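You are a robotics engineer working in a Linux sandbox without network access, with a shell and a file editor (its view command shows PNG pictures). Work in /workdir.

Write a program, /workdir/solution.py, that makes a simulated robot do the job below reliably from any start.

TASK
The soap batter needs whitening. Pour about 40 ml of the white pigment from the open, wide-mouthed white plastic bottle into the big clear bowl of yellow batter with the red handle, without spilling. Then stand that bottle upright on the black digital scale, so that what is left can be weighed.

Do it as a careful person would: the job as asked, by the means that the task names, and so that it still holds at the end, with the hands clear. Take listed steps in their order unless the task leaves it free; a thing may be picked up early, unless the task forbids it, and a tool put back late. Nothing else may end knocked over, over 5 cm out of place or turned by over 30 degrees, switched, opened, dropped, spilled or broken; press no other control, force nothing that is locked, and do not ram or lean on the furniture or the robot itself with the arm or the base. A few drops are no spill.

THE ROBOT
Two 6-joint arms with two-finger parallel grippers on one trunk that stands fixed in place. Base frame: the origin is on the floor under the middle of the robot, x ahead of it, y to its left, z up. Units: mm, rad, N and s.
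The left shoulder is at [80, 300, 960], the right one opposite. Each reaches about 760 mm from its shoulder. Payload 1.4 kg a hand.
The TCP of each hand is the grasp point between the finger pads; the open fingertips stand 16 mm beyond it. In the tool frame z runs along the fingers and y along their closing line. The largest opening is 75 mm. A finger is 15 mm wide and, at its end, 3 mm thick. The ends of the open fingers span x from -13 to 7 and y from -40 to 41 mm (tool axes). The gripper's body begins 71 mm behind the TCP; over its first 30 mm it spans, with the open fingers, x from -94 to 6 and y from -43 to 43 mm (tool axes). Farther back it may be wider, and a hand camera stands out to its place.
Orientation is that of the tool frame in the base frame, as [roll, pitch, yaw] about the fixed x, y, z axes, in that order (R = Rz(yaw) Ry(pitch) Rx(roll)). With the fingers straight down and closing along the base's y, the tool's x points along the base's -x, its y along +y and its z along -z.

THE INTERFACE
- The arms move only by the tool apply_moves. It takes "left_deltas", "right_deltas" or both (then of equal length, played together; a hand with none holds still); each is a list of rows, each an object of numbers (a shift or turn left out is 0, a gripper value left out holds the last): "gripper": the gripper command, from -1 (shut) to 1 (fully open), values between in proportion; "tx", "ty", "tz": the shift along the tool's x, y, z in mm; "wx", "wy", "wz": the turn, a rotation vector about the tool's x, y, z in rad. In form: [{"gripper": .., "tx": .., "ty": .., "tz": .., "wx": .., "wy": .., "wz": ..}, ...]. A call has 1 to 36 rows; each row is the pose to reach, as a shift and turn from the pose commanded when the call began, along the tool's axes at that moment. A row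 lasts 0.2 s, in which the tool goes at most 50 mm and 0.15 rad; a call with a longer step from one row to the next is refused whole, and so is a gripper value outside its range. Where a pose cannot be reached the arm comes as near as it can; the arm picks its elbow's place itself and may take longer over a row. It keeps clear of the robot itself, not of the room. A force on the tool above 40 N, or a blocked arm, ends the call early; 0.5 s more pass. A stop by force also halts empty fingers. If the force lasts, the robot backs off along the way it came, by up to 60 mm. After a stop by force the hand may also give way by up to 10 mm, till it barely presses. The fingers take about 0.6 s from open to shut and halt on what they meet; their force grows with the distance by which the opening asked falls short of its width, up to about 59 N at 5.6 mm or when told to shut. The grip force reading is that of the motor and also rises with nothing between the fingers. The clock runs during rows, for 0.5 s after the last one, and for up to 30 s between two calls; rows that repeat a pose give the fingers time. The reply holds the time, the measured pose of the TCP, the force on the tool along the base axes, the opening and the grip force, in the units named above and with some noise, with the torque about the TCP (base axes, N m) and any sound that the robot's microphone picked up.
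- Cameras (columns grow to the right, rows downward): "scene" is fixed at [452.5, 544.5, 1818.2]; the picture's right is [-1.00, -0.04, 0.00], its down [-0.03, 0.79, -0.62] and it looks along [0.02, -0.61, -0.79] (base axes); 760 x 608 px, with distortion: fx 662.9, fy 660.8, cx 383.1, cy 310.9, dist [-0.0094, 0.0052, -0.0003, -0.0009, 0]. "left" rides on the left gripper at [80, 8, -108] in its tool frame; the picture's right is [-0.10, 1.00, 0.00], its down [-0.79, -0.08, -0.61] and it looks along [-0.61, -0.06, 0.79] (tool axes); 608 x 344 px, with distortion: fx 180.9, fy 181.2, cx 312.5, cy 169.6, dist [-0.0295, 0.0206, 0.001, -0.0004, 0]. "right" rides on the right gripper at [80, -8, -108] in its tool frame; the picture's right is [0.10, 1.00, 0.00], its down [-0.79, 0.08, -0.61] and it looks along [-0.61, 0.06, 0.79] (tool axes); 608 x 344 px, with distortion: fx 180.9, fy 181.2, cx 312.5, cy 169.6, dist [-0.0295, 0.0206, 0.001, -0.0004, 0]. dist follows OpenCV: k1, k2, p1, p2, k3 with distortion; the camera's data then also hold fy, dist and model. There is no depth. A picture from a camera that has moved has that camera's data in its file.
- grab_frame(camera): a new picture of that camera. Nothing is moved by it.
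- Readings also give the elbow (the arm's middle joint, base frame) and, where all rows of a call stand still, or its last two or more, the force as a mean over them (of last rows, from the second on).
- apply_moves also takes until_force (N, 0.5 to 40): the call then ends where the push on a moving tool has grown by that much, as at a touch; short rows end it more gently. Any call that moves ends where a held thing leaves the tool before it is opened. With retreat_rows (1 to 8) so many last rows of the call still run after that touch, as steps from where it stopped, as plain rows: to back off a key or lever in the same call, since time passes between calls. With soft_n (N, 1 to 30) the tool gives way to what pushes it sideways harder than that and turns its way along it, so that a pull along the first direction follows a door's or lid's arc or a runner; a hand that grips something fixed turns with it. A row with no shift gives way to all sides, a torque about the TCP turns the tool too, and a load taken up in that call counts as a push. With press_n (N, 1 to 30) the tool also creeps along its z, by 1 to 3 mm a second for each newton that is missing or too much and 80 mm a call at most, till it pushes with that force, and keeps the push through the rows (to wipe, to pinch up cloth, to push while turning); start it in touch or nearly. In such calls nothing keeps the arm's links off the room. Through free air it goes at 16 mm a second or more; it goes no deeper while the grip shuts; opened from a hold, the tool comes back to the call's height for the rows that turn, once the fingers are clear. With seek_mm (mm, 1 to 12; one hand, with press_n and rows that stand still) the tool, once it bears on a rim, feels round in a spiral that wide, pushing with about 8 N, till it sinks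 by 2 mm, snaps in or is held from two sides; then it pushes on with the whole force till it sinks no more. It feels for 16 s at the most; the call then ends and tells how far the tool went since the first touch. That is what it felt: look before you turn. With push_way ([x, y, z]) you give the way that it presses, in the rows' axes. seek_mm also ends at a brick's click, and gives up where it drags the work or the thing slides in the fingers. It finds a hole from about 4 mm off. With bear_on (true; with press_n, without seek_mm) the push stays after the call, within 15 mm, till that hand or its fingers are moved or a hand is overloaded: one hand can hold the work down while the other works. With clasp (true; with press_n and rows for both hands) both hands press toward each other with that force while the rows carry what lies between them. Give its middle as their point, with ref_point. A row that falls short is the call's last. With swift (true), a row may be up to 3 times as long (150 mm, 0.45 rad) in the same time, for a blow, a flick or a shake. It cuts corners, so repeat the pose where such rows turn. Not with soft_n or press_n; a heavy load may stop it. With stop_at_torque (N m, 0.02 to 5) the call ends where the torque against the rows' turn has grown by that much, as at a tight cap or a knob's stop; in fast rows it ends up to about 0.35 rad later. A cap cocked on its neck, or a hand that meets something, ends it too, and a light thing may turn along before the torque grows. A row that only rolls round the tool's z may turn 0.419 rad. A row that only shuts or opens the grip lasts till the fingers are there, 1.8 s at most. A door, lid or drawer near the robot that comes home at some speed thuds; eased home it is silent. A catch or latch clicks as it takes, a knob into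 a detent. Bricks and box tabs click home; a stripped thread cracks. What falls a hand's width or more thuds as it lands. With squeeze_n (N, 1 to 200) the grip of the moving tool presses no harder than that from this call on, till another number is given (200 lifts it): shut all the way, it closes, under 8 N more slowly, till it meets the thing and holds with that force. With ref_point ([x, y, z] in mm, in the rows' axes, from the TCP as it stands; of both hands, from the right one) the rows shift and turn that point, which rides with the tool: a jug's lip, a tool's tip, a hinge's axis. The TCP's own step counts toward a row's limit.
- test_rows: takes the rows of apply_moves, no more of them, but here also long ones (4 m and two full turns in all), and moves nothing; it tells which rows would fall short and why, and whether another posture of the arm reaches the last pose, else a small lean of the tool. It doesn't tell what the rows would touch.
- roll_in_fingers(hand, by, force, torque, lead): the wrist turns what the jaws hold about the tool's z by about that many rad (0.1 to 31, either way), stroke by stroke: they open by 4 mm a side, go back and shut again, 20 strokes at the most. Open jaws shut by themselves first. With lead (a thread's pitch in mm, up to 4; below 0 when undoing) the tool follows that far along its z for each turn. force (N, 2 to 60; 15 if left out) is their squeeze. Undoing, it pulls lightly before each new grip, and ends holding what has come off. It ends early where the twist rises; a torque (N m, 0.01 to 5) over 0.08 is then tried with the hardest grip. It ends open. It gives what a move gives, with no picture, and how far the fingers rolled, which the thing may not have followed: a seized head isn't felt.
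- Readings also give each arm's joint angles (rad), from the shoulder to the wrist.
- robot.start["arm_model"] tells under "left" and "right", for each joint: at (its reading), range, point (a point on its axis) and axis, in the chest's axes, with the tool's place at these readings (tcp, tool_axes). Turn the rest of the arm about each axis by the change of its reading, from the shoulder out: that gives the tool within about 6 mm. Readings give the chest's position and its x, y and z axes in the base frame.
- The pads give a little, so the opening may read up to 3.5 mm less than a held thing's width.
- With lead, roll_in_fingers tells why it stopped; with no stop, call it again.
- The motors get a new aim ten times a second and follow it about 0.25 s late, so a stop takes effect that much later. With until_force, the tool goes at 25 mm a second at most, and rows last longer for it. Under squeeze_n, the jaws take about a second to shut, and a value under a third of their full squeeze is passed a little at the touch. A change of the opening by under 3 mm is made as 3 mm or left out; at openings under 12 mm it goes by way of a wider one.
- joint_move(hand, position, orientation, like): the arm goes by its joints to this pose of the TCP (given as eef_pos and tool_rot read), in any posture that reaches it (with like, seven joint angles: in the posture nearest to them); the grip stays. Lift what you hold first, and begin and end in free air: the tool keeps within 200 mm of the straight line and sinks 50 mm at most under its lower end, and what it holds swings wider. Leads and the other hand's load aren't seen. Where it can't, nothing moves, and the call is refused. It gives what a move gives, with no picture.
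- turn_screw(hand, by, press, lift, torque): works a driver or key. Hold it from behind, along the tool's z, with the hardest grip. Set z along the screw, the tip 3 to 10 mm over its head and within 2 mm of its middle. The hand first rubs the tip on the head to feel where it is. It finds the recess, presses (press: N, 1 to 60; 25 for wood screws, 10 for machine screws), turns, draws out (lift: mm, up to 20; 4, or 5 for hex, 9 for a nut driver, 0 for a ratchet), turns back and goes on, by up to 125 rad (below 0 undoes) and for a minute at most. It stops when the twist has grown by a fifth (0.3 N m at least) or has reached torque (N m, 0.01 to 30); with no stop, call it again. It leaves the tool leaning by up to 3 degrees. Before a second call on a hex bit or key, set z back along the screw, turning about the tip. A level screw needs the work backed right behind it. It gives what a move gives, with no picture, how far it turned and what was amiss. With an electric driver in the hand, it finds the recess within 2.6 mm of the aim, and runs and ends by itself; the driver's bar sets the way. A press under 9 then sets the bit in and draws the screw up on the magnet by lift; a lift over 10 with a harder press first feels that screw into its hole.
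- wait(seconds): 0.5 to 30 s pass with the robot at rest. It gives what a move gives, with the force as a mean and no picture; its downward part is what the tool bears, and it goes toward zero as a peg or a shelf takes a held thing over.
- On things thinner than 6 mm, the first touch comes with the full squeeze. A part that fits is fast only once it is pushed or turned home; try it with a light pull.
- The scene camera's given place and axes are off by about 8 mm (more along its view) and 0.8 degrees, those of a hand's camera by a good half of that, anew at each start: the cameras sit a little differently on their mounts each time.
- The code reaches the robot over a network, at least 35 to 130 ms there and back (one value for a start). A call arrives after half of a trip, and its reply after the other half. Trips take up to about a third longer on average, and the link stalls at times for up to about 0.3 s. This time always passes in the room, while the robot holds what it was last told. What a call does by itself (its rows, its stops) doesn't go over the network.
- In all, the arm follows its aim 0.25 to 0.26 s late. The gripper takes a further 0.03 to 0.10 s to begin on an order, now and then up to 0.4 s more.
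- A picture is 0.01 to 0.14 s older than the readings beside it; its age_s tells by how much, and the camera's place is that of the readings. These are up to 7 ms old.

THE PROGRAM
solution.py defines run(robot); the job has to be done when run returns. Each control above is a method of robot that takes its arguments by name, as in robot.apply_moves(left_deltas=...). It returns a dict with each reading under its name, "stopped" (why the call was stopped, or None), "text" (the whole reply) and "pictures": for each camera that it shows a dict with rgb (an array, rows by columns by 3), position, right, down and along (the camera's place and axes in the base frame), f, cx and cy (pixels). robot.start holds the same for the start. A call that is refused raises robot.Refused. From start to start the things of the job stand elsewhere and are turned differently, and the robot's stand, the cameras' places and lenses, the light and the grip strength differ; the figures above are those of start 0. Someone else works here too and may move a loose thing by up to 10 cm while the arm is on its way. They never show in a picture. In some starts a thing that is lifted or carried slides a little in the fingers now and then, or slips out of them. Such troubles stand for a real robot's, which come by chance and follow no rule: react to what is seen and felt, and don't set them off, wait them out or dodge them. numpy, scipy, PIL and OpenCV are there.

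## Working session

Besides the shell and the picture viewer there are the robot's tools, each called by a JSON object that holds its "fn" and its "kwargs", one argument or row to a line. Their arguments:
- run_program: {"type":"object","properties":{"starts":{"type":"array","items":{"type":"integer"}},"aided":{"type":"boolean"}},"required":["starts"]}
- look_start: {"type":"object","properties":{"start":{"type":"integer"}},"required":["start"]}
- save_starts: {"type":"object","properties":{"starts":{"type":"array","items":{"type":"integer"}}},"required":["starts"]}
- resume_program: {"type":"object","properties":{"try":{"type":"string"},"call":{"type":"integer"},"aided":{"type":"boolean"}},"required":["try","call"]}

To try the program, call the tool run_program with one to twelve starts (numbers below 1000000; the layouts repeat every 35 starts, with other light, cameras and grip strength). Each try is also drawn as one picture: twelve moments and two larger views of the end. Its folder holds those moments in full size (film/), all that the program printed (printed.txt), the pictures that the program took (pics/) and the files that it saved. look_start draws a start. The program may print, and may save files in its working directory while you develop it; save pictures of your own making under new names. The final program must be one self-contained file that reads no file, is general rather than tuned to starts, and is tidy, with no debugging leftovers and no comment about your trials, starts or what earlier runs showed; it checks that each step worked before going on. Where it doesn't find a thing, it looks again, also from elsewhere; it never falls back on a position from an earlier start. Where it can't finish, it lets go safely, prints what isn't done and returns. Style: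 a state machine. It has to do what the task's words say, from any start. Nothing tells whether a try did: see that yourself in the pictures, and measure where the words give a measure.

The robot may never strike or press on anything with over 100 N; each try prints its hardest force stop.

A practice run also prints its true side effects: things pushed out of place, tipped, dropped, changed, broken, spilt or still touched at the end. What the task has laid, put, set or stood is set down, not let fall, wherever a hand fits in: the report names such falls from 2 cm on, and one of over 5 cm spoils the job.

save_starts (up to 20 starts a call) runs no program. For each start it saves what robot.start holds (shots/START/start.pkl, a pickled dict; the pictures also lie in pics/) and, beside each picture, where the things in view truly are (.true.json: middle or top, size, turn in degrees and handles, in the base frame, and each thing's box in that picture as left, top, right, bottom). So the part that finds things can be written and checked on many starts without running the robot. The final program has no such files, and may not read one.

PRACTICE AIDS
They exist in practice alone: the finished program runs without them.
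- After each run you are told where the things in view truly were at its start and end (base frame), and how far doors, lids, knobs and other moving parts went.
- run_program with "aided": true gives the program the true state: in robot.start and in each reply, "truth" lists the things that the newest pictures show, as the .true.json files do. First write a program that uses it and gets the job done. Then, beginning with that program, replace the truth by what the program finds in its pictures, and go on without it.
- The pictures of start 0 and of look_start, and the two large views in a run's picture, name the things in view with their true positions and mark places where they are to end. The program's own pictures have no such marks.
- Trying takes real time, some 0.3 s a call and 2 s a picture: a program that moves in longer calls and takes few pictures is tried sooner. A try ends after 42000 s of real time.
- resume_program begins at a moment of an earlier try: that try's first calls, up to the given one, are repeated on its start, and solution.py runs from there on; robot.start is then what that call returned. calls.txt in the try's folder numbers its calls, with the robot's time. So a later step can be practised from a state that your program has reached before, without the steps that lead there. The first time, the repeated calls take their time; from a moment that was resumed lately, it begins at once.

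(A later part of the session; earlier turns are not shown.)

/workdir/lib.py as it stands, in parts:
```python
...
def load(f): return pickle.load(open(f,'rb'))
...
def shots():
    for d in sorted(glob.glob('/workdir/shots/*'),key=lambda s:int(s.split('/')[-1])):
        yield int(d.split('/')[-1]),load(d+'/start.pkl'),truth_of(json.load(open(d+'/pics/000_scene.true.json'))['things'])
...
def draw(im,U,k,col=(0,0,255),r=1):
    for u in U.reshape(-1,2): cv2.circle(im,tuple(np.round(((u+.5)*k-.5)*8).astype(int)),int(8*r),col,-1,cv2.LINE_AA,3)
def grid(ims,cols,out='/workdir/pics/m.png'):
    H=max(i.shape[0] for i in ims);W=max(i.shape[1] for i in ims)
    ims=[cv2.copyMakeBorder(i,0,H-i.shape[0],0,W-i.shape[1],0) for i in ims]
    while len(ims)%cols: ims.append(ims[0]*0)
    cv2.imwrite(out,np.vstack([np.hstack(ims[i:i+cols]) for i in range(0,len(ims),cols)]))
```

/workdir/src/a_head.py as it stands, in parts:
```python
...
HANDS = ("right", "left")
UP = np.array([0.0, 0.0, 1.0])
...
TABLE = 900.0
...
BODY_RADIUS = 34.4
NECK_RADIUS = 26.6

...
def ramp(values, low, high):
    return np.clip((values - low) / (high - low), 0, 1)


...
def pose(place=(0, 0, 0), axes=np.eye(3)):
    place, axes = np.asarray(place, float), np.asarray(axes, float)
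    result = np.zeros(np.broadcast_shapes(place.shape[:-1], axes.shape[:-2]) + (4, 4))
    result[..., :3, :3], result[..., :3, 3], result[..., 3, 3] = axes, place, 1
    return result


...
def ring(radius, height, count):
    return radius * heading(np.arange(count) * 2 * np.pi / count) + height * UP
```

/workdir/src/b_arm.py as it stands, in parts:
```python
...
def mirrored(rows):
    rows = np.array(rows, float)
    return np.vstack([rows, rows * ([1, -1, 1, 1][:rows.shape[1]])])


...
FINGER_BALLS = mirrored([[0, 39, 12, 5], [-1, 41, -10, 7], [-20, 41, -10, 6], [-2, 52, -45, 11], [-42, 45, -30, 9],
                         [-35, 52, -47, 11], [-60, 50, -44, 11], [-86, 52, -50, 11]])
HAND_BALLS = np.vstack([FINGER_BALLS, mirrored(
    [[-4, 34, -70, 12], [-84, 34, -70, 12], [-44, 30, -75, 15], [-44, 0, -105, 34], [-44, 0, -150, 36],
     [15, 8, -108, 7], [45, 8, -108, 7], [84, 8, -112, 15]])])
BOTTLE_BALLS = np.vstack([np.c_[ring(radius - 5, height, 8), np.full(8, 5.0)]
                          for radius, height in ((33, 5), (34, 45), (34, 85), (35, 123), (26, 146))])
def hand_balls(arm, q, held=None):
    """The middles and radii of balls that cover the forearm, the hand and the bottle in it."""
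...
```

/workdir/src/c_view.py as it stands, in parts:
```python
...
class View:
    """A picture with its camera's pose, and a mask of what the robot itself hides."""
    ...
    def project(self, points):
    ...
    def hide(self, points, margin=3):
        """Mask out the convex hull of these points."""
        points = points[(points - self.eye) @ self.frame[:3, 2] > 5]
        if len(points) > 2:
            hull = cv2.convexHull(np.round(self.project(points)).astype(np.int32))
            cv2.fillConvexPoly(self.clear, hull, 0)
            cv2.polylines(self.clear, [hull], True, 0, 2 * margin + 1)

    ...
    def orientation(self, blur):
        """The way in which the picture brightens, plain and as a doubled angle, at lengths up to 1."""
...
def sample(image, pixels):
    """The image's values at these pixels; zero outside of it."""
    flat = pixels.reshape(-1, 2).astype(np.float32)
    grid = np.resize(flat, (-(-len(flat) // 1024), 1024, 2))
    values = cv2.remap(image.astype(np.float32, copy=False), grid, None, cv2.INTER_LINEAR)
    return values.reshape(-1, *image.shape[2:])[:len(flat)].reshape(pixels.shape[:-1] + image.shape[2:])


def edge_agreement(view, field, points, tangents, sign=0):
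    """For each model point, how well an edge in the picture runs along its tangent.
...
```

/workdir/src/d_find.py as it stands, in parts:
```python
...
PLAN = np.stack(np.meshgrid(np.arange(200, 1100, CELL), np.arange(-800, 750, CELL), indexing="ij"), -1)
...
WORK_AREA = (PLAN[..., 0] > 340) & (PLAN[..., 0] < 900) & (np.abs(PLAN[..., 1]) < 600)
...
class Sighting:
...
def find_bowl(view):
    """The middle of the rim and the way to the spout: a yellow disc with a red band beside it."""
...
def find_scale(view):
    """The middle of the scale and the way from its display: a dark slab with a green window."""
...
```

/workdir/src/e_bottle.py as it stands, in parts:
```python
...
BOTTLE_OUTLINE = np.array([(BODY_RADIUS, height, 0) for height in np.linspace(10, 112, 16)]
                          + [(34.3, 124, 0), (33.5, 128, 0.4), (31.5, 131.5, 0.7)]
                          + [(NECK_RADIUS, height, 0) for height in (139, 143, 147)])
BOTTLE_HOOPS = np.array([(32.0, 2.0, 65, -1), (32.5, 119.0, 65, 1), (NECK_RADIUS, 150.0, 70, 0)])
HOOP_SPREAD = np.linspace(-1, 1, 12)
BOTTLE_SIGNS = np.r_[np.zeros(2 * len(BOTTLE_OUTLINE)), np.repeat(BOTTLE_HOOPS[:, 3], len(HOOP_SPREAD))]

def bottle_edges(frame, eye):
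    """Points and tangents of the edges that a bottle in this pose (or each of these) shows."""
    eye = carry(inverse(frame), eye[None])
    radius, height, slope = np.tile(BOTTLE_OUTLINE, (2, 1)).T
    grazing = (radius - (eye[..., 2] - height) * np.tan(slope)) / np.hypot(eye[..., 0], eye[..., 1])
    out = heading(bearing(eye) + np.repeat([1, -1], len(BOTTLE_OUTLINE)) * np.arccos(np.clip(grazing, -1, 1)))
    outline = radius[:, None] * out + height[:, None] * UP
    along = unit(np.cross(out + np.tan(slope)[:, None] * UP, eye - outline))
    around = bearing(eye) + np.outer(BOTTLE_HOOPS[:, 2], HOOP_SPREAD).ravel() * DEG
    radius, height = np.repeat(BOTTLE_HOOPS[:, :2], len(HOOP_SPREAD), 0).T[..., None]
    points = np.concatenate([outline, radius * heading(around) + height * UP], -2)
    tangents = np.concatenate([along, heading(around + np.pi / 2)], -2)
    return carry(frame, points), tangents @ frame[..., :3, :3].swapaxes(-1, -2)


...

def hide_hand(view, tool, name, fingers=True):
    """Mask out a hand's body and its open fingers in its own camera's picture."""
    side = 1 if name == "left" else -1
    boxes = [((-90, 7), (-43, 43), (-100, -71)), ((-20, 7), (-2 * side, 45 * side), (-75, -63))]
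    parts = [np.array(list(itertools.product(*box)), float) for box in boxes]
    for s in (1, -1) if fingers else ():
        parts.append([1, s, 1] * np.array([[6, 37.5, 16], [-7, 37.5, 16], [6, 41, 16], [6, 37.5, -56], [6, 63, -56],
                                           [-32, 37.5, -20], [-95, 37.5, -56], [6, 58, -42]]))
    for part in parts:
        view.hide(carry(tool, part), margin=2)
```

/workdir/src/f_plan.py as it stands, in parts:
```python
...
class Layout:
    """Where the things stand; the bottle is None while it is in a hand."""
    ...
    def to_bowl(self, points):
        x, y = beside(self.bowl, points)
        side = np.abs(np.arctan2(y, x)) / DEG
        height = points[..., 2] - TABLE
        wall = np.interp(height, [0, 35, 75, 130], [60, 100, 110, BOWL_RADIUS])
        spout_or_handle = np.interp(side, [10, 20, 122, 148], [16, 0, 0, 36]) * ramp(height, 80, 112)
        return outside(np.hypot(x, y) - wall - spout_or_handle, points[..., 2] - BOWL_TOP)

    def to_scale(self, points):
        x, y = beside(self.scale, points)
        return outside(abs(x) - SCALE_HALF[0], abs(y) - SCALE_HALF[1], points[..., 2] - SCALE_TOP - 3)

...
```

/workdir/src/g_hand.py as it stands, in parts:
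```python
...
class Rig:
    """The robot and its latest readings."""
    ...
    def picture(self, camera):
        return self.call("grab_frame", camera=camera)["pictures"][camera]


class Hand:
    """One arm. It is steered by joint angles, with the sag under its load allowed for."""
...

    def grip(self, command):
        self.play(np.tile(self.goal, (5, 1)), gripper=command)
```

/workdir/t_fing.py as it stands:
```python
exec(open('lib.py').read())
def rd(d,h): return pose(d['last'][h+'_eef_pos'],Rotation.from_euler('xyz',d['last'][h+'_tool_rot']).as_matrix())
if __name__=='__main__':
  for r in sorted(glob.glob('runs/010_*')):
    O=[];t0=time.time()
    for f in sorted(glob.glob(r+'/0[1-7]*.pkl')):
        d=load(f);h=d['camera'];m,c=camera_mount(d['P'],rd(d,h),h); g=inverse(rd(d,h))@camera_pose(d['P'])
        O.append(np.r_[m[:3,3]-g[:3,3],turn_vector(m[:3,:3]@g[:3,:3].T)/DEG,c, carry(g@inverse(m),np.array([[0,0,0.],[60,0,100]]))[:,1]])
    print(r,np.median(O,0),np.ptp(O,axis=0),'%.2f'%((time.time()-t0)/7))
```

```bash
cd /workdir; cat t_prof.py; cat t_bot.py; cat dev/base.py; cat dev/e6.py; ls runs/007_start0 runs/004_start0 runs/008_start0
```

```text
exec(open('lib.py').read())
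def outline(eye):
    # eye in bottle frame (...,3)
    d=np.linalg.norm(eye[...,:2],axis=-1)[...,None]; a=bearing(eye)[...,None]; X=[];T=[]
    for r,zs in ((33.4,np.linspace(10,108,14)),(26,np.array([138,142,146.]))):
        for s in (1,-1):
            x=r*heading(a+s*np.arccos(np.minimum(1,r/d)))+zs[:,None]*UP; X.append(x);T.append(np.broadcast_to(UP,x.shape))
    for r,z,span,n in ((32,3,75,14),(32,117,75,10),(26,133,80,8),(26,150,170,18)):
        b=a+np.linspace(-span,span,n)*DEG
        X.append(r*heading(b)+z*UP);T.append(heading(b+np.pi/2))
    return np.concatenate(X,-2),np.concatenate(T,-2)
def search(v,P,blur):
    X,T=outline(v.eye-P); return edge_agreement(v,v.orientation(blur),X+P[:,None],T).mean(1)
R=[];ims=[]
for i,s,T in shots():
    v=View(s['pictures']['scene']); t0=time.time()
    P=np.stack(np.meshgrid(np.arange(380,850,5.),np.arange(-500,500,5.),[900.]),-1).reshape(-1,3)
    sc=search(v,P,1.5); out=[]
    for k in range(4):
        p=P[sc.argmax()]; sc[np.linalg.norm(P-p,axis=1)<40]=-1
        Q=p+np.stack(np.meshgrid(np.arange(-8,8.1,1.),np.arange(-8,8.1,1.),[0.]),-1).reshape(-1,3); q=search(v,Q,0.6)
        out.append((q.max(),Q[q.argmax()]))
    out.sort(key=lambda o:-o[0]); p=out[0][1]
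    print(i,[round(float(o[0]),2) for o in out],(p-T['bottle'][0])[:2],'%.1fs'%(time.time()-t0))
    R.append((i,p))
    u=v.project(p+75*UP).astype(int); im=cv2.copyMakeBorder(s['pictures']['scene']['rgb'][:,:,::-1],100,100,100,100,0)[u[1]+35:u[1]+165,u[0]+55:u[0]+145]
    im=cv2.resize(im,None,fx=2.1,fy=2.1,interpolation=cv2.INTER_CUBIC); draw(im,v.project(outline(v.eye-p)[0]+p)-u+[45,65],2.1,r=0.7); ims.append(im)
grid(ims,10); pickle.dump(R,open('pics/scene_bottles.pkl','wb'))
__name__='x'; exec(open('t_fing.py').read()); __name__='__main__'
def overlay(d,v,F,k=2.5,w=75,hh=115,extra=None):
    u=v.project(carry(F,np.array([[0,0,75.]])))[0].astype(int)
    im=cv2.copyMakeBorder(d['P']['rgb'][:,:,::-1],300,300,300,300,0)[u[1]+300-hh:u[1]+300+hh,u[0]+300-w:u[0]+300+w]
    lo,hi=np.percentile(im[im>0],[25,99]); im=np.clip((im-lo*.7)*255./(hi-lo*.7),0,255).astype(np.uint8)
    im=cv2.resize(im,None,fx=k,fy=k,interpolation=cv2.INTER_CUBIC); U=v.project(bottle_edges(F,v.eye)[0])
    draw(im,U[sample(v.clear,U)>.5]-u+[w,hh],k,r=0.9)
    if extra is not None: draw(im,v.project(extra)-u+[w,hh],k,(255,0,0),r=0.9)
    return im[::-1,::-1].copy()
def run_fit(pat):
  ims=[];R=[]
  for r in sorted(glob.glob(pat)):
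    fs=sorted(glob.glob(r+'/0[1-4]*.pkl')); d=load(fs[1]);h=d['camera']; m,c=camera_mount(d['P'],rd(d,h),h)
    for f in fs:
        d=load(f); T=rd(d,h); v=View(d['P'],T@m); hide_hand(v,T,h); B=truth_of(d['truth'].values())['bottle'][0]; t0=time.time()
        F,s=fit_bottle(v,pose(B),[20,15,15,.05,.05])
        E=turn_onto(F[:3,2],UP); mid=T[:3,3]+E@(F[:3,3]+75*F[:3,2]-T[:3,3])-B-75*UP
        Y=turn(bearing(T[:3,2])*UP)
        print(f[5:],'%.2f'%s,'pos',(F[:3,3]+75*F[:3,2]-B-75*UP)@Y,'skew',turn_vector(E)@Y/DEG,'pos|skew',mid@Y,'%.1fs'%(time.time()-t0))
        ims.append(overlay(d,v,F,1.6)); R.append((f,m,F))
  grid(ims,8); pickle.dump(R,open('pics/fits.pkl','wb'))
if len(sys.argv)>1: run_fit(sys.argv[1])
import numpy as np, cv2, pickle, json
from scipy.spatial.transform import Rotation as Rot
np.set_printoptions(precision=3,suppress=True,linewidth=200)
UP=np.array([0,0,1.])
def tool(az,pitch):
    z=np.array([np.cos(az)*np.cos(pitch),np.sin(az)*np.cos(pitch),-np.sin(pitch)])
    y=np.array([-np.sin(az),np.cos(az),0]); return np.c_[np.cross(y,z),y,z]
def rv(v): return cv2.Rodrigues(np.asarray(v,float))[0]
def log(R): return Rot.from_matrix(R).as_rotvec()
class Arm:
    def __init__(s, m, chest):
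        idx=[i for i,r in enumerate(m['range']) if r[1]>r[0]]
        s.idx=idx
        s.at=np.array(m['at'])[idx]; s.rng=np.array(m['range'])[idx]
        s.pt=np.array(m['point'])[idx]+chest; ax=np.array(m['axis'])[idx]; s.ax=ax/np.linalg.norm(ax,axis=1)[:,None]
        s.tcp=np.array(m['tcp'])+chest; s.R0=Rot.from_matrix(np.array(m['tool_axes']).T).as_matrix()
    def fk(s,q,full=False):
        R=np.eye(3); t=np.zeros(3); P=[];A=[]
        for i in range(6):
            P.append(R@s.pt[i]+t);A.append(R@s.ax[i])
            Ri=rv(s.ax[i]*(q[i]-s.at[i]))
            t=t+R@(s.pt[i]-Ri@s.pt[i]); R=R@Ri
        p=R@s.tcp+t; Rt=R@s.R0
        return (p,Rt,np.array(P),np.array(A)) if full else (p,Rt)
    def ik(s,p,R,q0,it=60):
        q=np.array(q0,float); lo=s.rng[:,0]+0.05; hi=s.rng[:,1]-0.05; lo[2]=0.25
        for k in range(it):
            pp,RR,P,A=s.fk(q,True)
            e=np.r_[p-pp,200*log(R@RR.T)]
            if np.linalg.norm(e)<0.01: break
            J=np.vstack([np.cross(A,pp-P).T,200*A.T])
            dq=np.linalg.solve(J.T@J+25*np.eye(6),J.T@e)
            dq*=min(1,0.4/np.abs(dq).max())
            q=np.clip(q+dq,lo,hi)
        return q,np.linalg.norm(e)
K=np.array([80,80,80,10,10,10.])
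class Bot:
    def __init__(s,robot,model=None):
        s.r=robot; s.last=robot.start; s.truth={}; s.L=[]
        s.take(robot.start)
        m=model or robot.start['arm_model']
        s.arm={h:Arm(m[h],np.array([0,0,960.])) for h in('left','right')}
        s.aim={h:s.q(h) for h in s.arm}; s.goal={h:s.q(h) for h in s.arm}
        s.load={h:0. for h in s.arm}; s.com={h:np.zeros(3) for h in s.arm}
    def take(s,o):
        s.last={**s.last,**o}
        for t in o.get('truth') or []: s.truth[t['name']]=t
        return o
    def pose(s,h):
        return np.array(s.last[h+'_eef_pos'],float),Rot.from_euler('xyz',s.last[h+'_tool_rot']).as_matrix()
    def q(s,h):
        a=s.arm[h]; q0=np.array(s.last[h+'_joint angles'])[a.idx]
        q,e=a.ik(*s.pose(h),q0); return q if e<0.5 else q0
    def sag(s,h,q):
        p,R,P,A=s.arm[h].fk(q,True)
        return np.cross(A,p+R@s.com[h]-P)[:,2]*s.load[h]/1000/K
    def show(s,h,tag):
        p,R=s.pose(h); cp,cR=s.arm[h].fk(s.goal[h])
        print(f"{tag} t={s.last['time_s']:.1f} p={p} dp={np.round(p-cp,1)} dR={np.round(np.degrees(log(R@cR.T)),1)} dq={np.round(1000*(s.aim[h]-s.q(h)),1)} op={s.last[h+'_opening']} ff={s.last[h+'_finger_force']} {s.last['stopped'] or ''}"+s.inhand(h))
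    def inhand(s,h):
        t=s.truth.get('titanium dioxide bottle')
        if not t: return ''
        p,R=s.pose(h); return f" in={np.round(R.T@(np.array(t['centre'])-p))} tilt={t['tilt']}"
    def rows(s,h,qs,grip=None,**kw):
        a=s.arm[h]
        for i in range(0,len(qs),36):
            cp,cR=a.fk(s.aim[h]); rows=[]
            for q in qs[i:i+36]:
                aim=q+s.sag(h,q); p,R=a.fk(aim)
                r=dict(zip(('tx','ty','tz','wx','wy','wz'),map(float,np.r_[cR.T@(p-cp),log(cR.T@R)])))
                if grip is not None: r['gripper']=grip
                rows.append(r)
            o=s.take(s.r.apply_moves(**{h+'_deltas':rows},**kw))
            s.aim[h]=aim; s.goal[h]=q
            s.L.append(dict(h=h,aim=aim,q=s.q(h),load=s.load[h],last={k:v for k,v in s.last.items() if k not in('pictures','arm_model')}))
            if o['stopped'] or 'out of reach' in o['text']: print('STOP',o['text']); raise SystemExit
        return o
    def goq(s,h,q,v=30,w=0.1,grip=None,hold=0,**kw):
        a=s.arm[h]; q0=s.goal[h]; p0,R0=a.fk(q0); p,R=a.fk(q)
        n=max(1,int(np.ceil(1.5*max(np.linalg.norm(p-p0)/v,np.linalg.norm(log(R@R0.T))/w,np.abs(q-q0).max()/0.25))))
        u=np.arange(1,n+1)/n; u=u*u*(3-2*u)
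        return s.rows(h,[q0+(q-q0)*x for x in u]+[q]*hold,grip,**kw)
    def go(s,h,p,R,v=30,w=0.1,grip=None,hold=0,**kw):
        a=s.arm[h]; q=s.goal[h]; cp,cR=a.fk(q); p=np.array(p,float); d=log(R@cR.T)
        n=max(1,int(np.ceil(1.5*max(np.linalg.norm(p-cp)/v,np.linalg.norm(d)/w))))
        u=np.arange(1,n+1)/n; u=u*u*(3-2*u); qs=[]
        for x in u:
            q,e=a.ik(cp+(p-cp)*x,rv(d*x)@cR,q); qs.append(q)
        if e>1: print('UNREACHABLE',p,e,q); raise SystemExit
        return s.rows(h,qs+[q]*hold,grip,**kw)
    def pic(s,c,tag=None):
        o=s.take(s.r.grab_frame(camera=c)); P=o['pictures'][c]
        if tag:
            pickle.dump(dict(P=P,last={k:v for k,v in s.last.items() if k not in('pictures',)},truth=s.truth),open(f'{tag}.pkl','wb'))
        return P
def run(robot):
    try: run2(robot)
    except SystemExit: pass
def run2(robot):
    b=Bot(robot)
    for hh in ('left','right'):
        p,R=b.pose(hh); b.go(hh,p+[0,0,110],R)
    b.go('right',[380,-250,1120],tool(0.6,0.6))
    b.go('right',[400,-30,1130],tool(1.3,0.66))
    b.go('left',[430,200,1140],tool(0,0.3)); b.go('left',[430,110,1140],tool(0,0.))
    b.pic('right','g0'); b.pic('left','g0l')
    b.go('left',[430,110,1140],tool(0,0.)@rv([0,0,1.57])); b.pic('right','g1')
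    b.go('left',[430,110,1140],tool(0,0.)@rv([0,0,-1.57])); b.pic('right','g2')
    b.go('left',[430,110,1140],tool(0,0.),grip=-1); b.pic('right','g3'); b.pic('left','g3l')
    b.go('left',[430,110,1140],tool(0,0.),grip=0,hold=4); b.pic('left','g4l')
    b.go('left',[430,110,1140],tool(0,0.),grip=1,hold=4)
    b.go('right',[380,-250,1120],tool(0.6,0.6))
    B=np.array(b.truth['titanium dioxide bottle']['centre']); az=np.arctan2(B[1]-300,B[0]-60); d=np.array([np.cos(az),np.sin(az),0])
    b.go('left',B-150*d+[0,0,30],tool(az,0.6))
    b.go('left',B-20*d+[0,0,5],tool(az,0.6),v=10); b.pic('left','k0')
runs/004_start0:
c0.pkl
c30.pkl
c50.pkl
c58.pkl
c58w.pkl
c61.pkl
c61w.pkl
c64.pkl
c64w.pkl
c67.pkl
c67w.pkl
c70.pkl
c70w.pkl
c73.pkl
c73w.pkl
calls.txt
d0.pkl
d50.pkl
d7.pkl
d7s.pkl
film
film.png
pics
printed.txt
s58.pkl
s61.pkl
s64.pkl
s67.pkl
s70.pkl
s73.pkl
sd0.pkl
solution.py

runs/007_start0:
b5.pkl
c50.pkl
c58.pkl
c61.pkl
c63.pkl
c65.pkl
c67.pkl
c69.pkl
c71.pkl
calls.txt
d5.pkl
d50.pkl
d6.pkl
d7.pkl
d7s.pkl
film
film.png
log.pkl
pics
printed.txt
r50.pkl
r58.pkl
r58w.pkl
r61.pkl
r61w.pkl
r63.pkl
r63w.pkl
r65.pkl
r65w.pkl
r67.pkl
r67w.pkl
r69.pkl
r69w.pkl
r71.pkl
r71w.pkl
rd50.pkl
s71.pkl
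solution.py

runs/008_start0:
calls.txt
film
film.png
g0.pkl
g0l.pkl
g1.pkl
g2.pkl
g3.pkl
g3l.pkl
g4l.pkl
k0.pkl
pics
printed.txt
solution.py
```

View /workdir/start0/pics/000_scene.png

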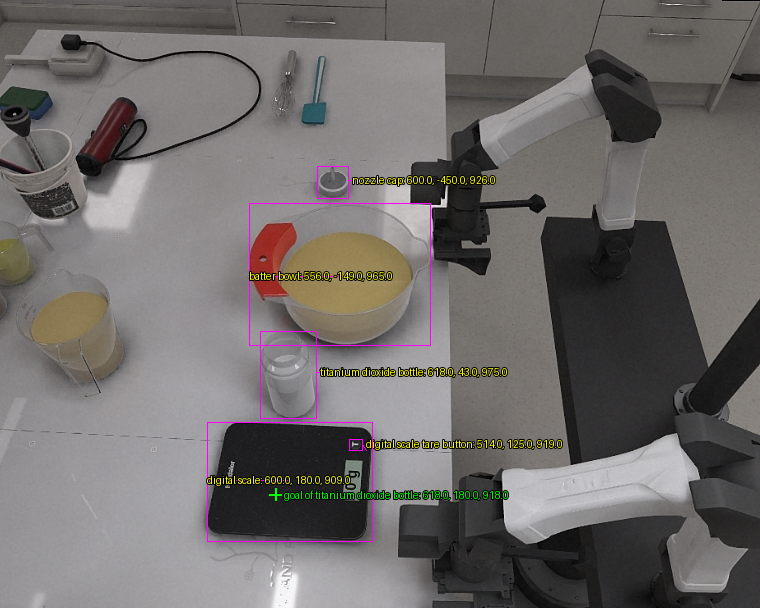

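```bash
cd /workdir; python3 - <<'E'
import re
s=open('src/e_bottle.py').read()
s=s.replace("[(34.3, 124, 0), (33.5, 128, 0.4), (31.5, 131.5, 0.7)]","[(34.2, 124, 0), (33.3, 128, 0.4), (30.8, 131.5, 0.7)]")
s=s.replace("[(32.0, 2.0, 65, -1), (32.5, 119.0, 65, 1), (NECK_RADIUS, 150.0, 70, 0)]","[(32.9, 2.0, 65, -1), (32.7, 119.2, 65, 1), (NECK_RADIUS, 150.0, 70, 0)]")
open('src/e_bottle.py','w').write(s)
s=open('src/a_head.py').read()
s=s.replace("NECK_RADIUS = 26.6","NECK_RADIUS = 26.8")
open('src/a_head.py','w').write(s)
E
cat t_fing.py | head -20; cat t_scene.py; cat mont.py
python3 mont.py pics/m.png 3 1.0 runs/007_start0/b5.pkl runs/007_start0/c50.pkl runs/007_start0/c65.pkl runs/007_start0/c71.pkl runs/007_start0/d50.pkl runs/007_start0/d5.pkl
```

```text
exec(open('lib.py').read())
def rd(d,h): return pose(d['last'][h+'_eef_pos'],Rotation.from_euler('xyz',d['last'][h+'_tool_rot']).as_matrix())
if __name__=='__main__':
  for r in sorted(glob.glob('runs/010_*')):
    O=[];t0=time.time()
    for f in sorted(glob.glob(r+'/0[1-7]*.pkl')):
        d=load(f);h=d['camera'];m,c=camera_mount(d['P'],rd(d,h),h); g=inverse(rd(d,h))@camera_pose(d['P'])
        O.append(np.r_[m[:3,3]-g[:3,3],turn_vector(m[:3,:3]@g[:3,:3].T)/DEG,c, carry(g@inverse(m),np.array([[0,0,0.],[60,0,100]]))[:,1]])
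    print(r,np.median(O,0),np.ptp(O,axis=0),'%.2f'%((time.time()-t0)/7))
exec(open('lib.py').read())
for i,s,T in shots():
    v=View(s['pictures']['scene']); t0=time.time()
    b=find_bowl(v); c=find_scale(v)
    print(i,'bowl %.2f'%b.score,(b.place-T['bowl'][0])[:2],round(wrap(b.yaw-T['bowl'][1])/DEG),'scale %.2f'%c.score,(c.place-T['scale'][0])[:2],round(wrap(c.yaw-T['scale'][1])/DEG),'diff',(b.place-T['bowl'][0]-c.place+T['scale'][0])[:2],'%.2fs'%(time.time()-t0))
import sys,cv2,numpy as np,pickle
# usage: mont.py out cols scale files...
out,cols,sc=sys.argv[1],int(sys.argv[2]),float(sys.argv[3]); ims=[]
for f in sys.argv[4:]:
    im=pickle.load(open(f,'rb'))['P']['rgb'][:,:,::-1].copy() if f.endswith('pkl') else cv2.imread(f)
    if im.shape[0]==344: im=im[::-1,::-1].copy()
    im=cv2.resize(im,None,fx=sc,fy=sc,interpolation=cv2.INTER_CUBIC if sc>1 else cv2.INTER_AREA)
    cv2.putText(im,'/'.join(f.replace('pics/','').split('/')[-2:]),(5,18),0,0.55,(0,0,255),1,cv2.LINE_AA); ims.append(im)
H=max(i.shape[0] for i in ims);W=max(i.shape[1] for i in ims)
ims=[cv2.copyMakeBorder(i,0,H-i.shape[0],0,W-i.shape[1],0) for i in ims]
while len(ims)%cols: ims.append(ims[0]*0)
cv2.imwrite(out,np.vstack([np.hstack(ims[i:i+cols]) for i in range(0,len(ims),cols)]))
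```

View /workdir/pics/m.png

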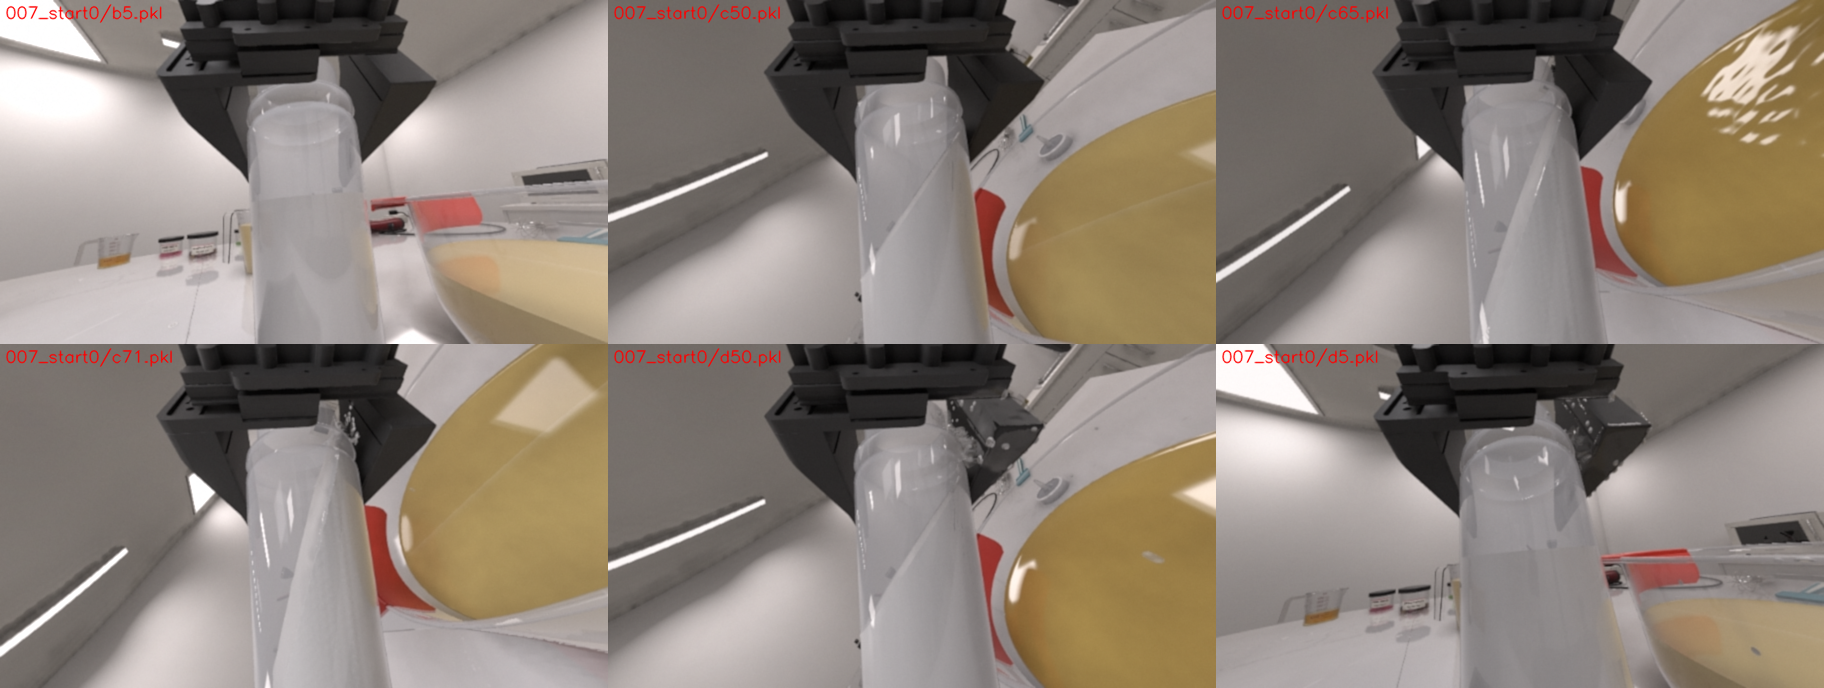

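```bash
cd /workdir; cat > t_findb.py <<'E'
exec(open('lib.py').read())
def setm(hoops):
    global BOTTLE_HOOPS,BOTTLE_SIGNS
    BOTTLE_HOOPS=np.array(hoops,float); BOTTLE_SIGNS=np.r_[np.zeros(2 * len(BOTTLE_OUTLINE)), np.repeat(BOTTLE_HOOPS[:, 3], len(HOOP_SPREAD))]
S=list(shots()); per=[]
setm([(32.9,2,65,-1),(32.7,119.2,65,1),(26.8,150,70,0),(26.8,150,165,0),(27,135,70,0)])
P0=np.c_[PLAN[WORK_AREA],np.full(WORK_AREA.sum(),TABLE)]
for i,s,T in S:
    v=View(s['pictures']['scene']); t0=time.time()
    p0=dict(pickle.load(open('pics/scene_bottles.pkl','rb')))[i]
    Q=p0+np.stack(np.meshgrid(np.arange(-6,6.1,1.),np.arange(-6,6.1,1.),[0.]),-1).reshape(-1,3)
    f=v.orientation(0.6); E=bottle_edges(pose(Q),v.eye); a=edge_agreement(v,f,*E,0*BOTTLE_SIGNS); k=a.mean(1).argmax()
    sg=2*edge_agreement(v,f,E[0][k],E[1][k],1+0*BOTTLE_SIGNS)-a[k]
    n=len(BOTTLE_OUTLINE)
    per.append(np.r_[(a[k,:n]+a[k,n:2*n])[[0,4,8,12,15,16,17,18,19,20,21]]/2,a[k,2*n:].reshape(-1,12).mean(1),sg[2*n:].reshape(-1,12).mean(1)])
per=np.array(per); print(per.mean(0)); print(per.std(0))
E
python3 t_findb.py
```

```text
[ 0.64  0.62  0.65  0.7   0.75  0.69  0.61  0.37  0.39  0.36  0.45  0.74  0.46  0.57  0.58  0.72 -0.56  0.31  0.21  0.07  0.53]
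[0.28 0.23 0.33 0.27 0.27 0.28 0.35 0.34 0.25 0.22 0.22 0.17 0.18 0.15 0.15 0.08 0.62 0.42 0.59 0.24 0.68]
```

```bash
cd /workdir; cat > t_findb.py <<'E'
exec(open('lib.py').read())
def setm(hoops):
    global BOTTLE_HOOPS,BOTTLE_SIGNS
    BOTTLE_HOOPS=np.array(hoops,float); BOTTLE_SIGNS=np.r_[np.zeros(2 * len(BOTTLE_OUTLINE)), np.repeat(BOTTLE_HOOPS[:, 3], len(HOOP_SPREAD))]
def search(view,places,signs):
    coarse,fine=view.orientation(1.5),view.orientation(0.6)
    sc=edge_agreement(view,coarse,*bottle_edges(pose(places),view.eye),signs).mean(-1); out=[]
    near=np.stack(np.meshgrid(np.arange(-6,6.1,1.),np.arange(-6,6.1,1.),[0.]),-1).reshape(-1,3)
    for k in range(5):
        p=places[sc.argmax()]; sc[np.linalg.norm(places-p,axis=1)<40]=-1
        q=edge_agreement(view,fine,*bottle_edges(pose(p+near),view.eye),signs).mean(-1); out.append((q.max(),p+near[q.argmax()]))
    return out
S=list(shots())
P0=np.c_[PLAN[WORK_AREA],np.full(WORK_AREA.sum(),TABLE)]
V={'A':[(32.9,2,65,-1),(32.7,119.2,65,1),(26.8,150,70,0)],'B':[(32.9,2,65,-1),(32.7,119.2,65,1),(26.8,150,165,0),(27,135,70,0)]}
for key,mul in (('A',1),('B',0)):
  setm(V[key]); R=[];t0=time.time()
  for i,s,T in S:
    v=View(s['pictures']['scene']); out=search(v,P0,BOTTLE_SIGNS*mul)
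    g=[o[0] for o in out if np.linalg.norm(o[1]-T['bottle'][0])<45]; b=[o[0] for o in out if np.linalg.norm(o[1]-T['bottle'][0])>=45]
    R.append((max(g+[0]),max(b)))
  R=np.array(R); print(key,mul,'%.1fs'%((time.time()-t0)/40));print(np.sort(R[:,0]));print(np.sort(R[:,1]));print(np.sort(R[:,0]-R[:,1])[:10])
E
python3 t_findb.py
```

```text
A 1 1.0s
[0.41 0.46 0.5  0.5  0.5  0.51 0.51 0.52 0.55 0.58 0.58 0.58 0.58 0.58 0.58 0.59 0.6  0.61 0.62 0.62 0.62 0.63 0.63 0.63 0.63 0.64 0.64 0.65 0.65 0.65 0.66 0.66 0.67 0.7  0.7  0.71 0.72 0.72 0.72 0.77]
[0.27 0.28 0.28 0.3  0.3  0.31 0.31 0.33 0.33 0.34 0.34 0.34 0.35 0.35 0.36 0.36 0.36 0.38 0.38 0.39 0.39 0.39 0.4  0.4  0.4  0.41 0.41 0.42 0.42 0.43 0.44 0.44 0.45 0.45 0.46 0.46 0.47 0.48 0.48 0.5 ]
[0.02 0.04 0.06 0.09 0.1  0.14 0.15 0.15 0.16 0.17]
B 0 1.2s
[0.39 0.48 0.51 0.53 0.53 0.56 0.56 0.57 0.58 0.59 0.6  0.6  0.61 0.61 0.61 0.62 0.63 0.63 0.63 0.63 0.65 0.65 0.66 0.66 0.66 0.67 0.67 0.67 0.68 0.68 0.69 0.7  0.7  0.7  0.71 0.72 0.73 0.73 0.74 0.77]
[0.26 0.29 0.29 0.3  0.31 0.32 0.33 0.33 0.33 0.34 0.34 0.35 0.36 0.36 0.36 0.37 0.38 0.38 0.39 0.39 0.39 0.4  0.4  0.4  0.42 0.42 0.44 0.46 0.46 0.47 0.5  0.52 0.52 0.53 0.53 0.55 0.55 0.56 0.57 0.58]
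[-0.02  0.07  0.07  0.1   0.1   0.11  0.13  0.13  0.14  0.14]
```

```bash
cd /workdir; python3 - <<'E'
s=open('src/e_bottle.py').read()
s=s.replace('''def hide_hand(''','''def find_bottle(view, places):
    """Which of these places holds the bottle: its edges, around a plain white lower half."""
    colours = view.colours() + 0.05
    white = ramp(-np.ptp(colours, axis=2) / colours.mean(2), -0.2, -0.08) * ramp(colours.mean(2), 0.35, 0.55)
    inside = np.vstack([ring(18, height, 5) for height in (25, 45, 65)])

    def rate(spots, blur):
        edges = edge_agreement(view, view.orientation(blur), *bottle_edges(pose(spots), view.eye), BOTTLE_SIGNS)
        return edges.mean(-1) * sample(white, view.project(spots[:, None] + inside)).mean(-1)

    scores, best = rate(places, 1.5), Sighting(places[0], 0.0, -np.inf)
    around = np.array(list(itertools.product(range(-6, 7), range(-6, 7), [0])))
    for _ in range(5):
        spots = places[scores.argmax()] + around
        scores[np.linalg.norm(places - spots.mean(0), axis=1) < 40] = -1
        fine = rate(spots, 0.6)
        if fine.max() > best.score:
            best = Sighting(spots[fine.argmax()], 0.0, float(fine.max()))
    return best


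def hide_hand(''')
open('src/e_bottle.py','w').write(s)
s=open('src/g_hand.py').read()
s=s.replace('''    def grip(self''','''    def hide(self, view):
        """Mask the arm out of the scene camera's picture."""
        corners = np.array(list(itertools.product((-1, 1), repeat=3)))
        joints = self.arm.joints(self.joints())
        for link in zip(joints, joints[1:]):
            view.hide((np.array(link)[:, None] + 33 * corners).reshape(-1, 3))
        middles, radii = hand_balls(self.arm, self.joints(), self.held)
        cubes = middles[:, None] + 0.8 * radii[:, None, None] * corners
        for part in np.split(cubes[:-3], [len(HAND_BALLS) - 6, len(HAND_BALLS)]):
            view.hide(part.reshape(-1, 3))

    def grip(self''')
open('src/g_hand.py','w').write(s)
s=open('src/b_arm.py').read()
old=s[s.index("HAND_BALLS = "):s.index("BOTTLE_BALLS = ")]
s=s.replace(old,'''BODY_BALLS = mirrored([[-4, 34, -70, 12], [-84, 34, -70, 12], [-44, 30, -75, 15], [-44, 0, -105, 34],
                       [-44, 0, -150, 36]])
CAMERA_BALLS = mirrored([[15, 8, -108, 7], [45, 8, -108, 7], [84, 8, -112, 15]])
HAND_BALLS = np.vstack([FINGER_BALLS, BODY_BALLS, CAMERA_BALLS])
''')
open('src/b_arm.py','w').write(s)
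s=open('src/g_hand.py').read()
s=s.replace("[len(HAND_BALLS) - 6, len(HAND_BALLS)]","[len(HAND_BALLS) - len(CAMERA_BALLS), len(HAND_BALLS)]")
open('src/g_hand.py','w').write(s)
E
cat > t_findb.py <<'E'
exec(open('lib.py').read())
class R_: pass
P0=np.c_[PLAN[WORK_AREA],np.full(WORK_AREA.sum(),TABLE)]; R=[];ims=[]
for i,s,T in shots():
    r=R_(); r.start=s; rig=Rig(r); v=View(s['pictures']['scene'])
    for n in HANDS: Hand(rig,n).hide(v)
    L=Layout(find_bowl(v),find_scale(v))
    P=P0[(L.to_scale(P0)>15)&(L.to_bowl(P0+100*UP)>15)]
    a=find_bottle(v,P); b=find_bottle(v,P[np.linalg.norm(P-T['bottle'][0],axis=1)>65])
    R.append((a.score,b.score,np.linalg.norm(a.place-T['bottle'][0]),L.bowl.score,L.scale.score))
    if i<12:
        im=s['pictures']['scene']['rgb'][:,:,::-1].copy(); im[v.clear==0,0]=255; draw(im,v.project(bottle_edges(pose(b.place),v.eye)[0]),1,r=1.5); ims.append(cv2.resize(im,None,fx=.6,fy=.6,interpolation=cv2.INTER_AREA))
R=np.array(R)
for k in range(5): print(np.sort(R[:,k]))
print(np.sort(R[:,0]-R[:,1])); grid(ims,4)
E
python3 t_findb.py
```

```text
[0.42 0.47 0.49 0.51 0.51 0.51 0.52 0.53 0.56 0.59 0.59 0.59 0.59 0.59 0.59 0.6  0.61 0.62 0.62 0.62 0.63 0.63 0.64 0.64 0.64 0.64 0.65 0.65 0.65 0.66 0.67 0.67 0.67 0.7  0.7  0.72 0.72 0.72 0.73 0.77]
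[0.24 0.26 0.26 0.26 0.26 0.27 0.27 0.27 0.28 0.29 0.3  0.3  0.31 0.31 0.31 0.32 0.33 0.35 0.36 0.36 0.36 0.36 0.37 0.38 0.38 0.39 0.39 0.39 0.4  0.4  0.41 0.41 0.43 0.43 0.44 0.44 0.45 0.45 0.47 0.51]
[ 4.12  5.    5.    5.1   5.66  6.08  7.    7.28  8.06  9.06  9.49 10.77 11.18 11.18 11.66 12.04 12.04 12.08 13.15 13.42 14.87 16.   17.09 17.46 18.44 19.72 20.4  21.19 21.95 22.14 22.2  22.8  24.6  25.24 27.2  29.83
 29.97 30.07 31.02 36.06]
[0.62 0.65 0.68 0.68 0.7  0.74 0.74 0.75 0.75 0.77 0.77 0.78 0.78 0.79 0.79 0.79 0.79 0.8  0.8  0.81 0.81 0.82 0.83 0.83 0.84 0.85 0.85 0.85 0.85 0.85 0.85 0.86 0.87 0.88 0.88 0.89 0.89 0.9  0.9  0.9 ]
[0.43 0.49 0.5  0.55 0.59 0.68 0.71 0.73 0.74 0.77 0.77 0.78 0.78 0.79 0.79 0.79 0.79 0.81 0.82 0.83 0.83 0.84 0.84 0.84 0.85 0.85 0.85 0.86 0.86 0.87 0.87 0.89 0.9  0.91 0.92 0.92 0.93 0.94 0.94 0.95]
[0.02 0.04 0.1  0.11 0.12 0.12 0.15 0.19 0.2  0.2  0.22 0.22 0.22 0.23 0.23 0.23 0.26 0.27 0.27 0.27 0.29 0.29 0.29 0.3  0.31 0.31 0.31 0.32 0.32 0.32 0.33 0.33 0.34 0.34 0.35 0.35 0.39 0.4  0.42 0.46]
```

View /workdir/pics/m.png

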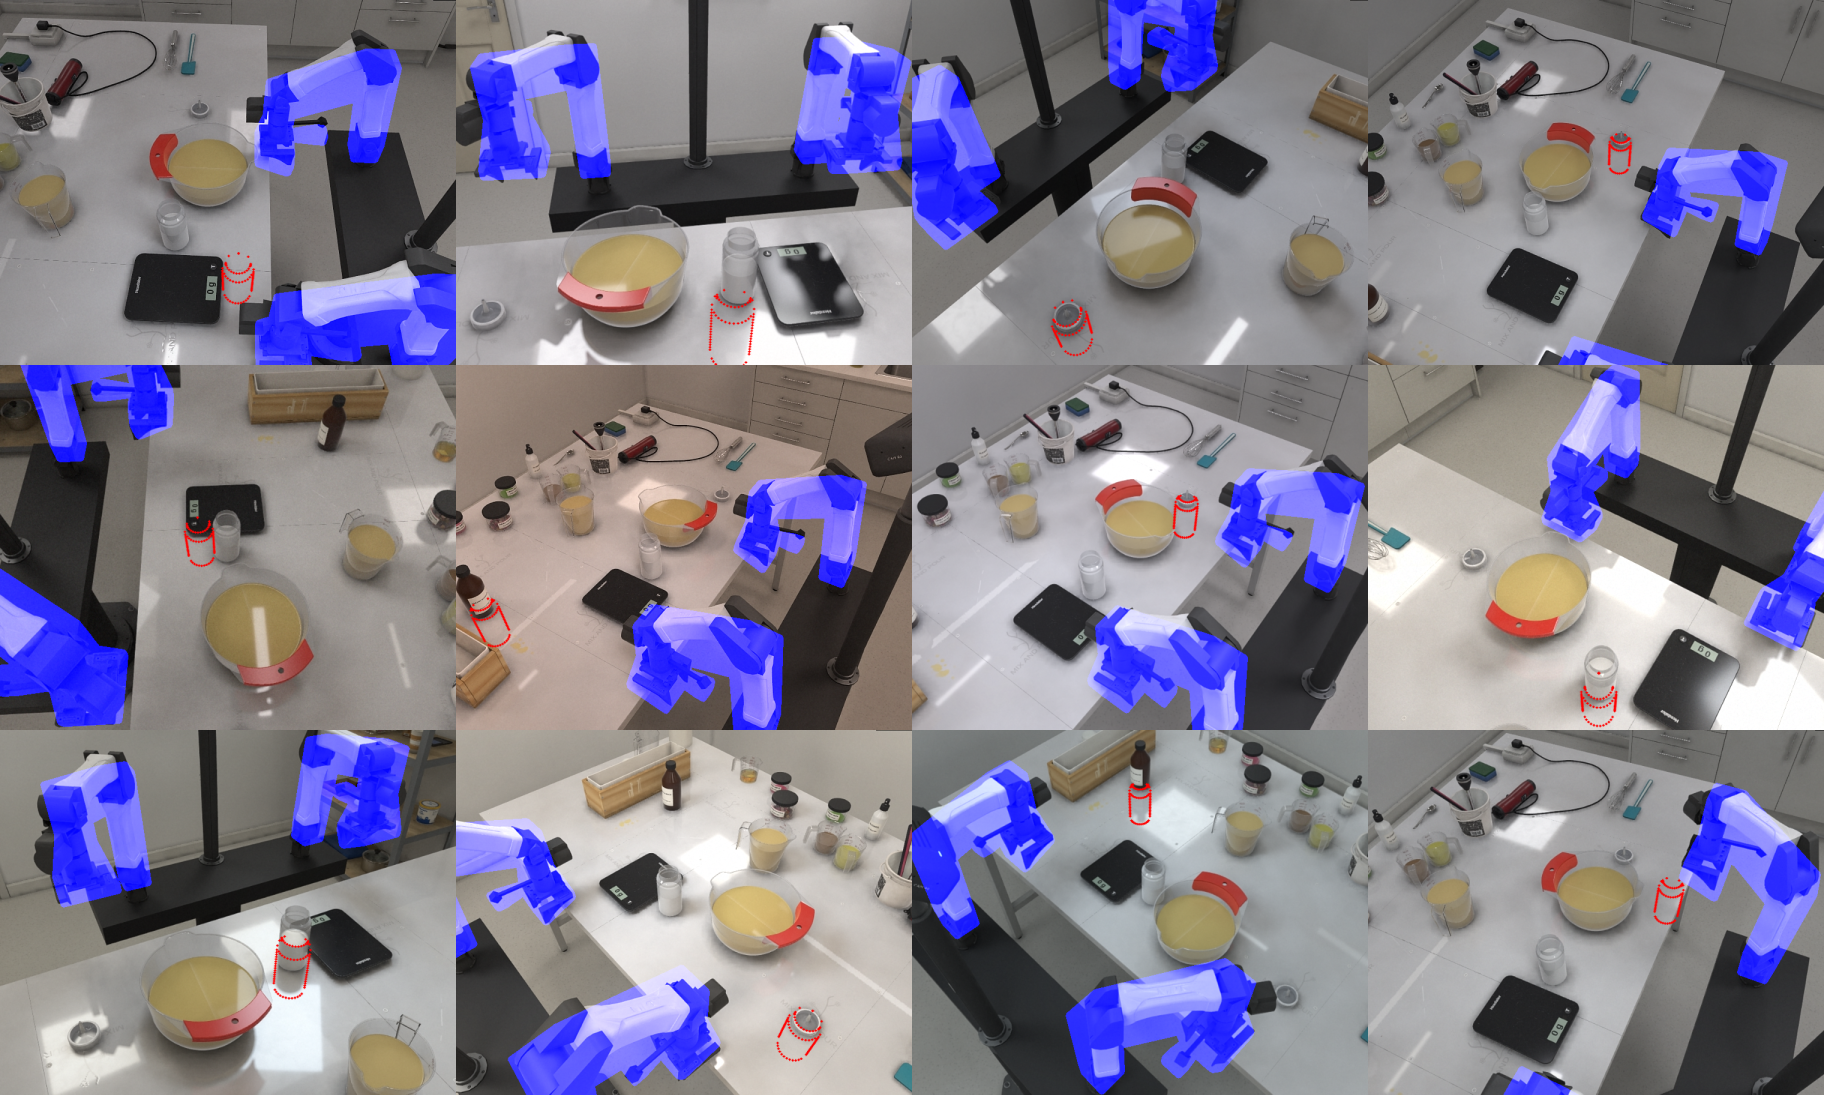

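```bash
cd /workdir; python3 - <<'E'
s=open('src/e_bottle.py').read()
s=s.replace('''        return edges.mean(-1) * sample(white, view.project(spots[:, None] + inside)).mean(-1)
''','''        parts = [edges[:, part].mean(-1) for part in np.split(np.arange(len(BOTTLE_SIGNS)), PART_ENDS)]
        return (edges.mean(-1) + np.min(parts, 0)) / 2 * sample(white, view.project(spots[:, None] + inside)).mean(-1)
''')
s=s.replace('''

def bottle_edges(''','''PART_ENDS = np.cumsum([len(BOTTLE_OUTLINE), len(BOTTLE_OUTLINE), len(HOOP_SPREAD)])


def bottle_edges(''')
open('src/e_bottle.py','w').write(s)
E
python3 t_findb.py
```

```text
[0.3  0.36 0.37 0.4  0.47 0.47 0.47 0.5  0.5  0.51 0.53 0.53 0.53 0.54 0.54 0.54 0.54 0.55 0.55 0.55 0.56 0.56 0.57 0.58 0.58 0.59 0.59 0.6  0.6  0.6  0.6  0.61 0.62 0.62 0.64 0.65 0.66 0.66 0.67 0.68]
[0.14 0.15 0.16 0.16 0.16 0.16 0.16 0.17 0.17 0.18 0.18 0.18 0.19 0.19 0.2  0.2  0.2  0.21 0.21 0.22 0.22 0.22 0.22 0.22 0.22 0.22 0.23 0.23 0.23 0.23 0.24 0.24 0.24 0.24 0.25 0.27 0.28 0.28 0.3  0.32]
[ 4.    4.12  4.24  5.    5.1   5.66  7.    7.07  7.28  9.   10.44 10.44 10.77 11.05 11.18 11.66 11.7  12.04 13.34 13.93 14.21 16.   17.09 18.44 18.68 19.72 20.4  21.19 21.95 22.14 23.19 24.6  25.24 28.18 29.07 30.07
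 31.02 32.56 37.05 46.23]
[0.62 0.65 0.68 0.68 0.7  0.74 0.74 0.75 0.75 0.77 0.77 0.78 0.78 0.79 0.79 0.79 0.79 0.8  0.8  0.81 0.81 0.82 0.83 0.83 0.84 0.85 0.85 0.85 0.85 0.85 0.85 0.86 0.87 0.88 0.88 0.89 0.89 0.9  0.9  0.9 ]
[0.43 0.49 0.5  0.55 0.59 0.68 0.71 0.73 0.74 0.77 0.77 0.78 0.78 0.79 0.79 0.79 0.79 0.81 0.82 0.83 0.83 0.84 0.84 0.84 0.85 0.85 0.85 0.86 0.86 0.87 0.87 0.89 0.9  0.91 0.92 0.92 0.93 0.94 0.94 0.95]
[0.07 0.15 0.18 0.2  0.23 0.25 0.25 0.26 0.27 0.27 0.28 0.29 0.3  0.31 0.31 0.32 0.32 0.33 0.35 0.36 0.36 0.37 0.37 0.37 0.37 0.38 0.38 0.39 0.39 0.39 0.4  0.4  0.43 0.43 0.44 0.44 0.45 0.46 0.48 0.48]
```

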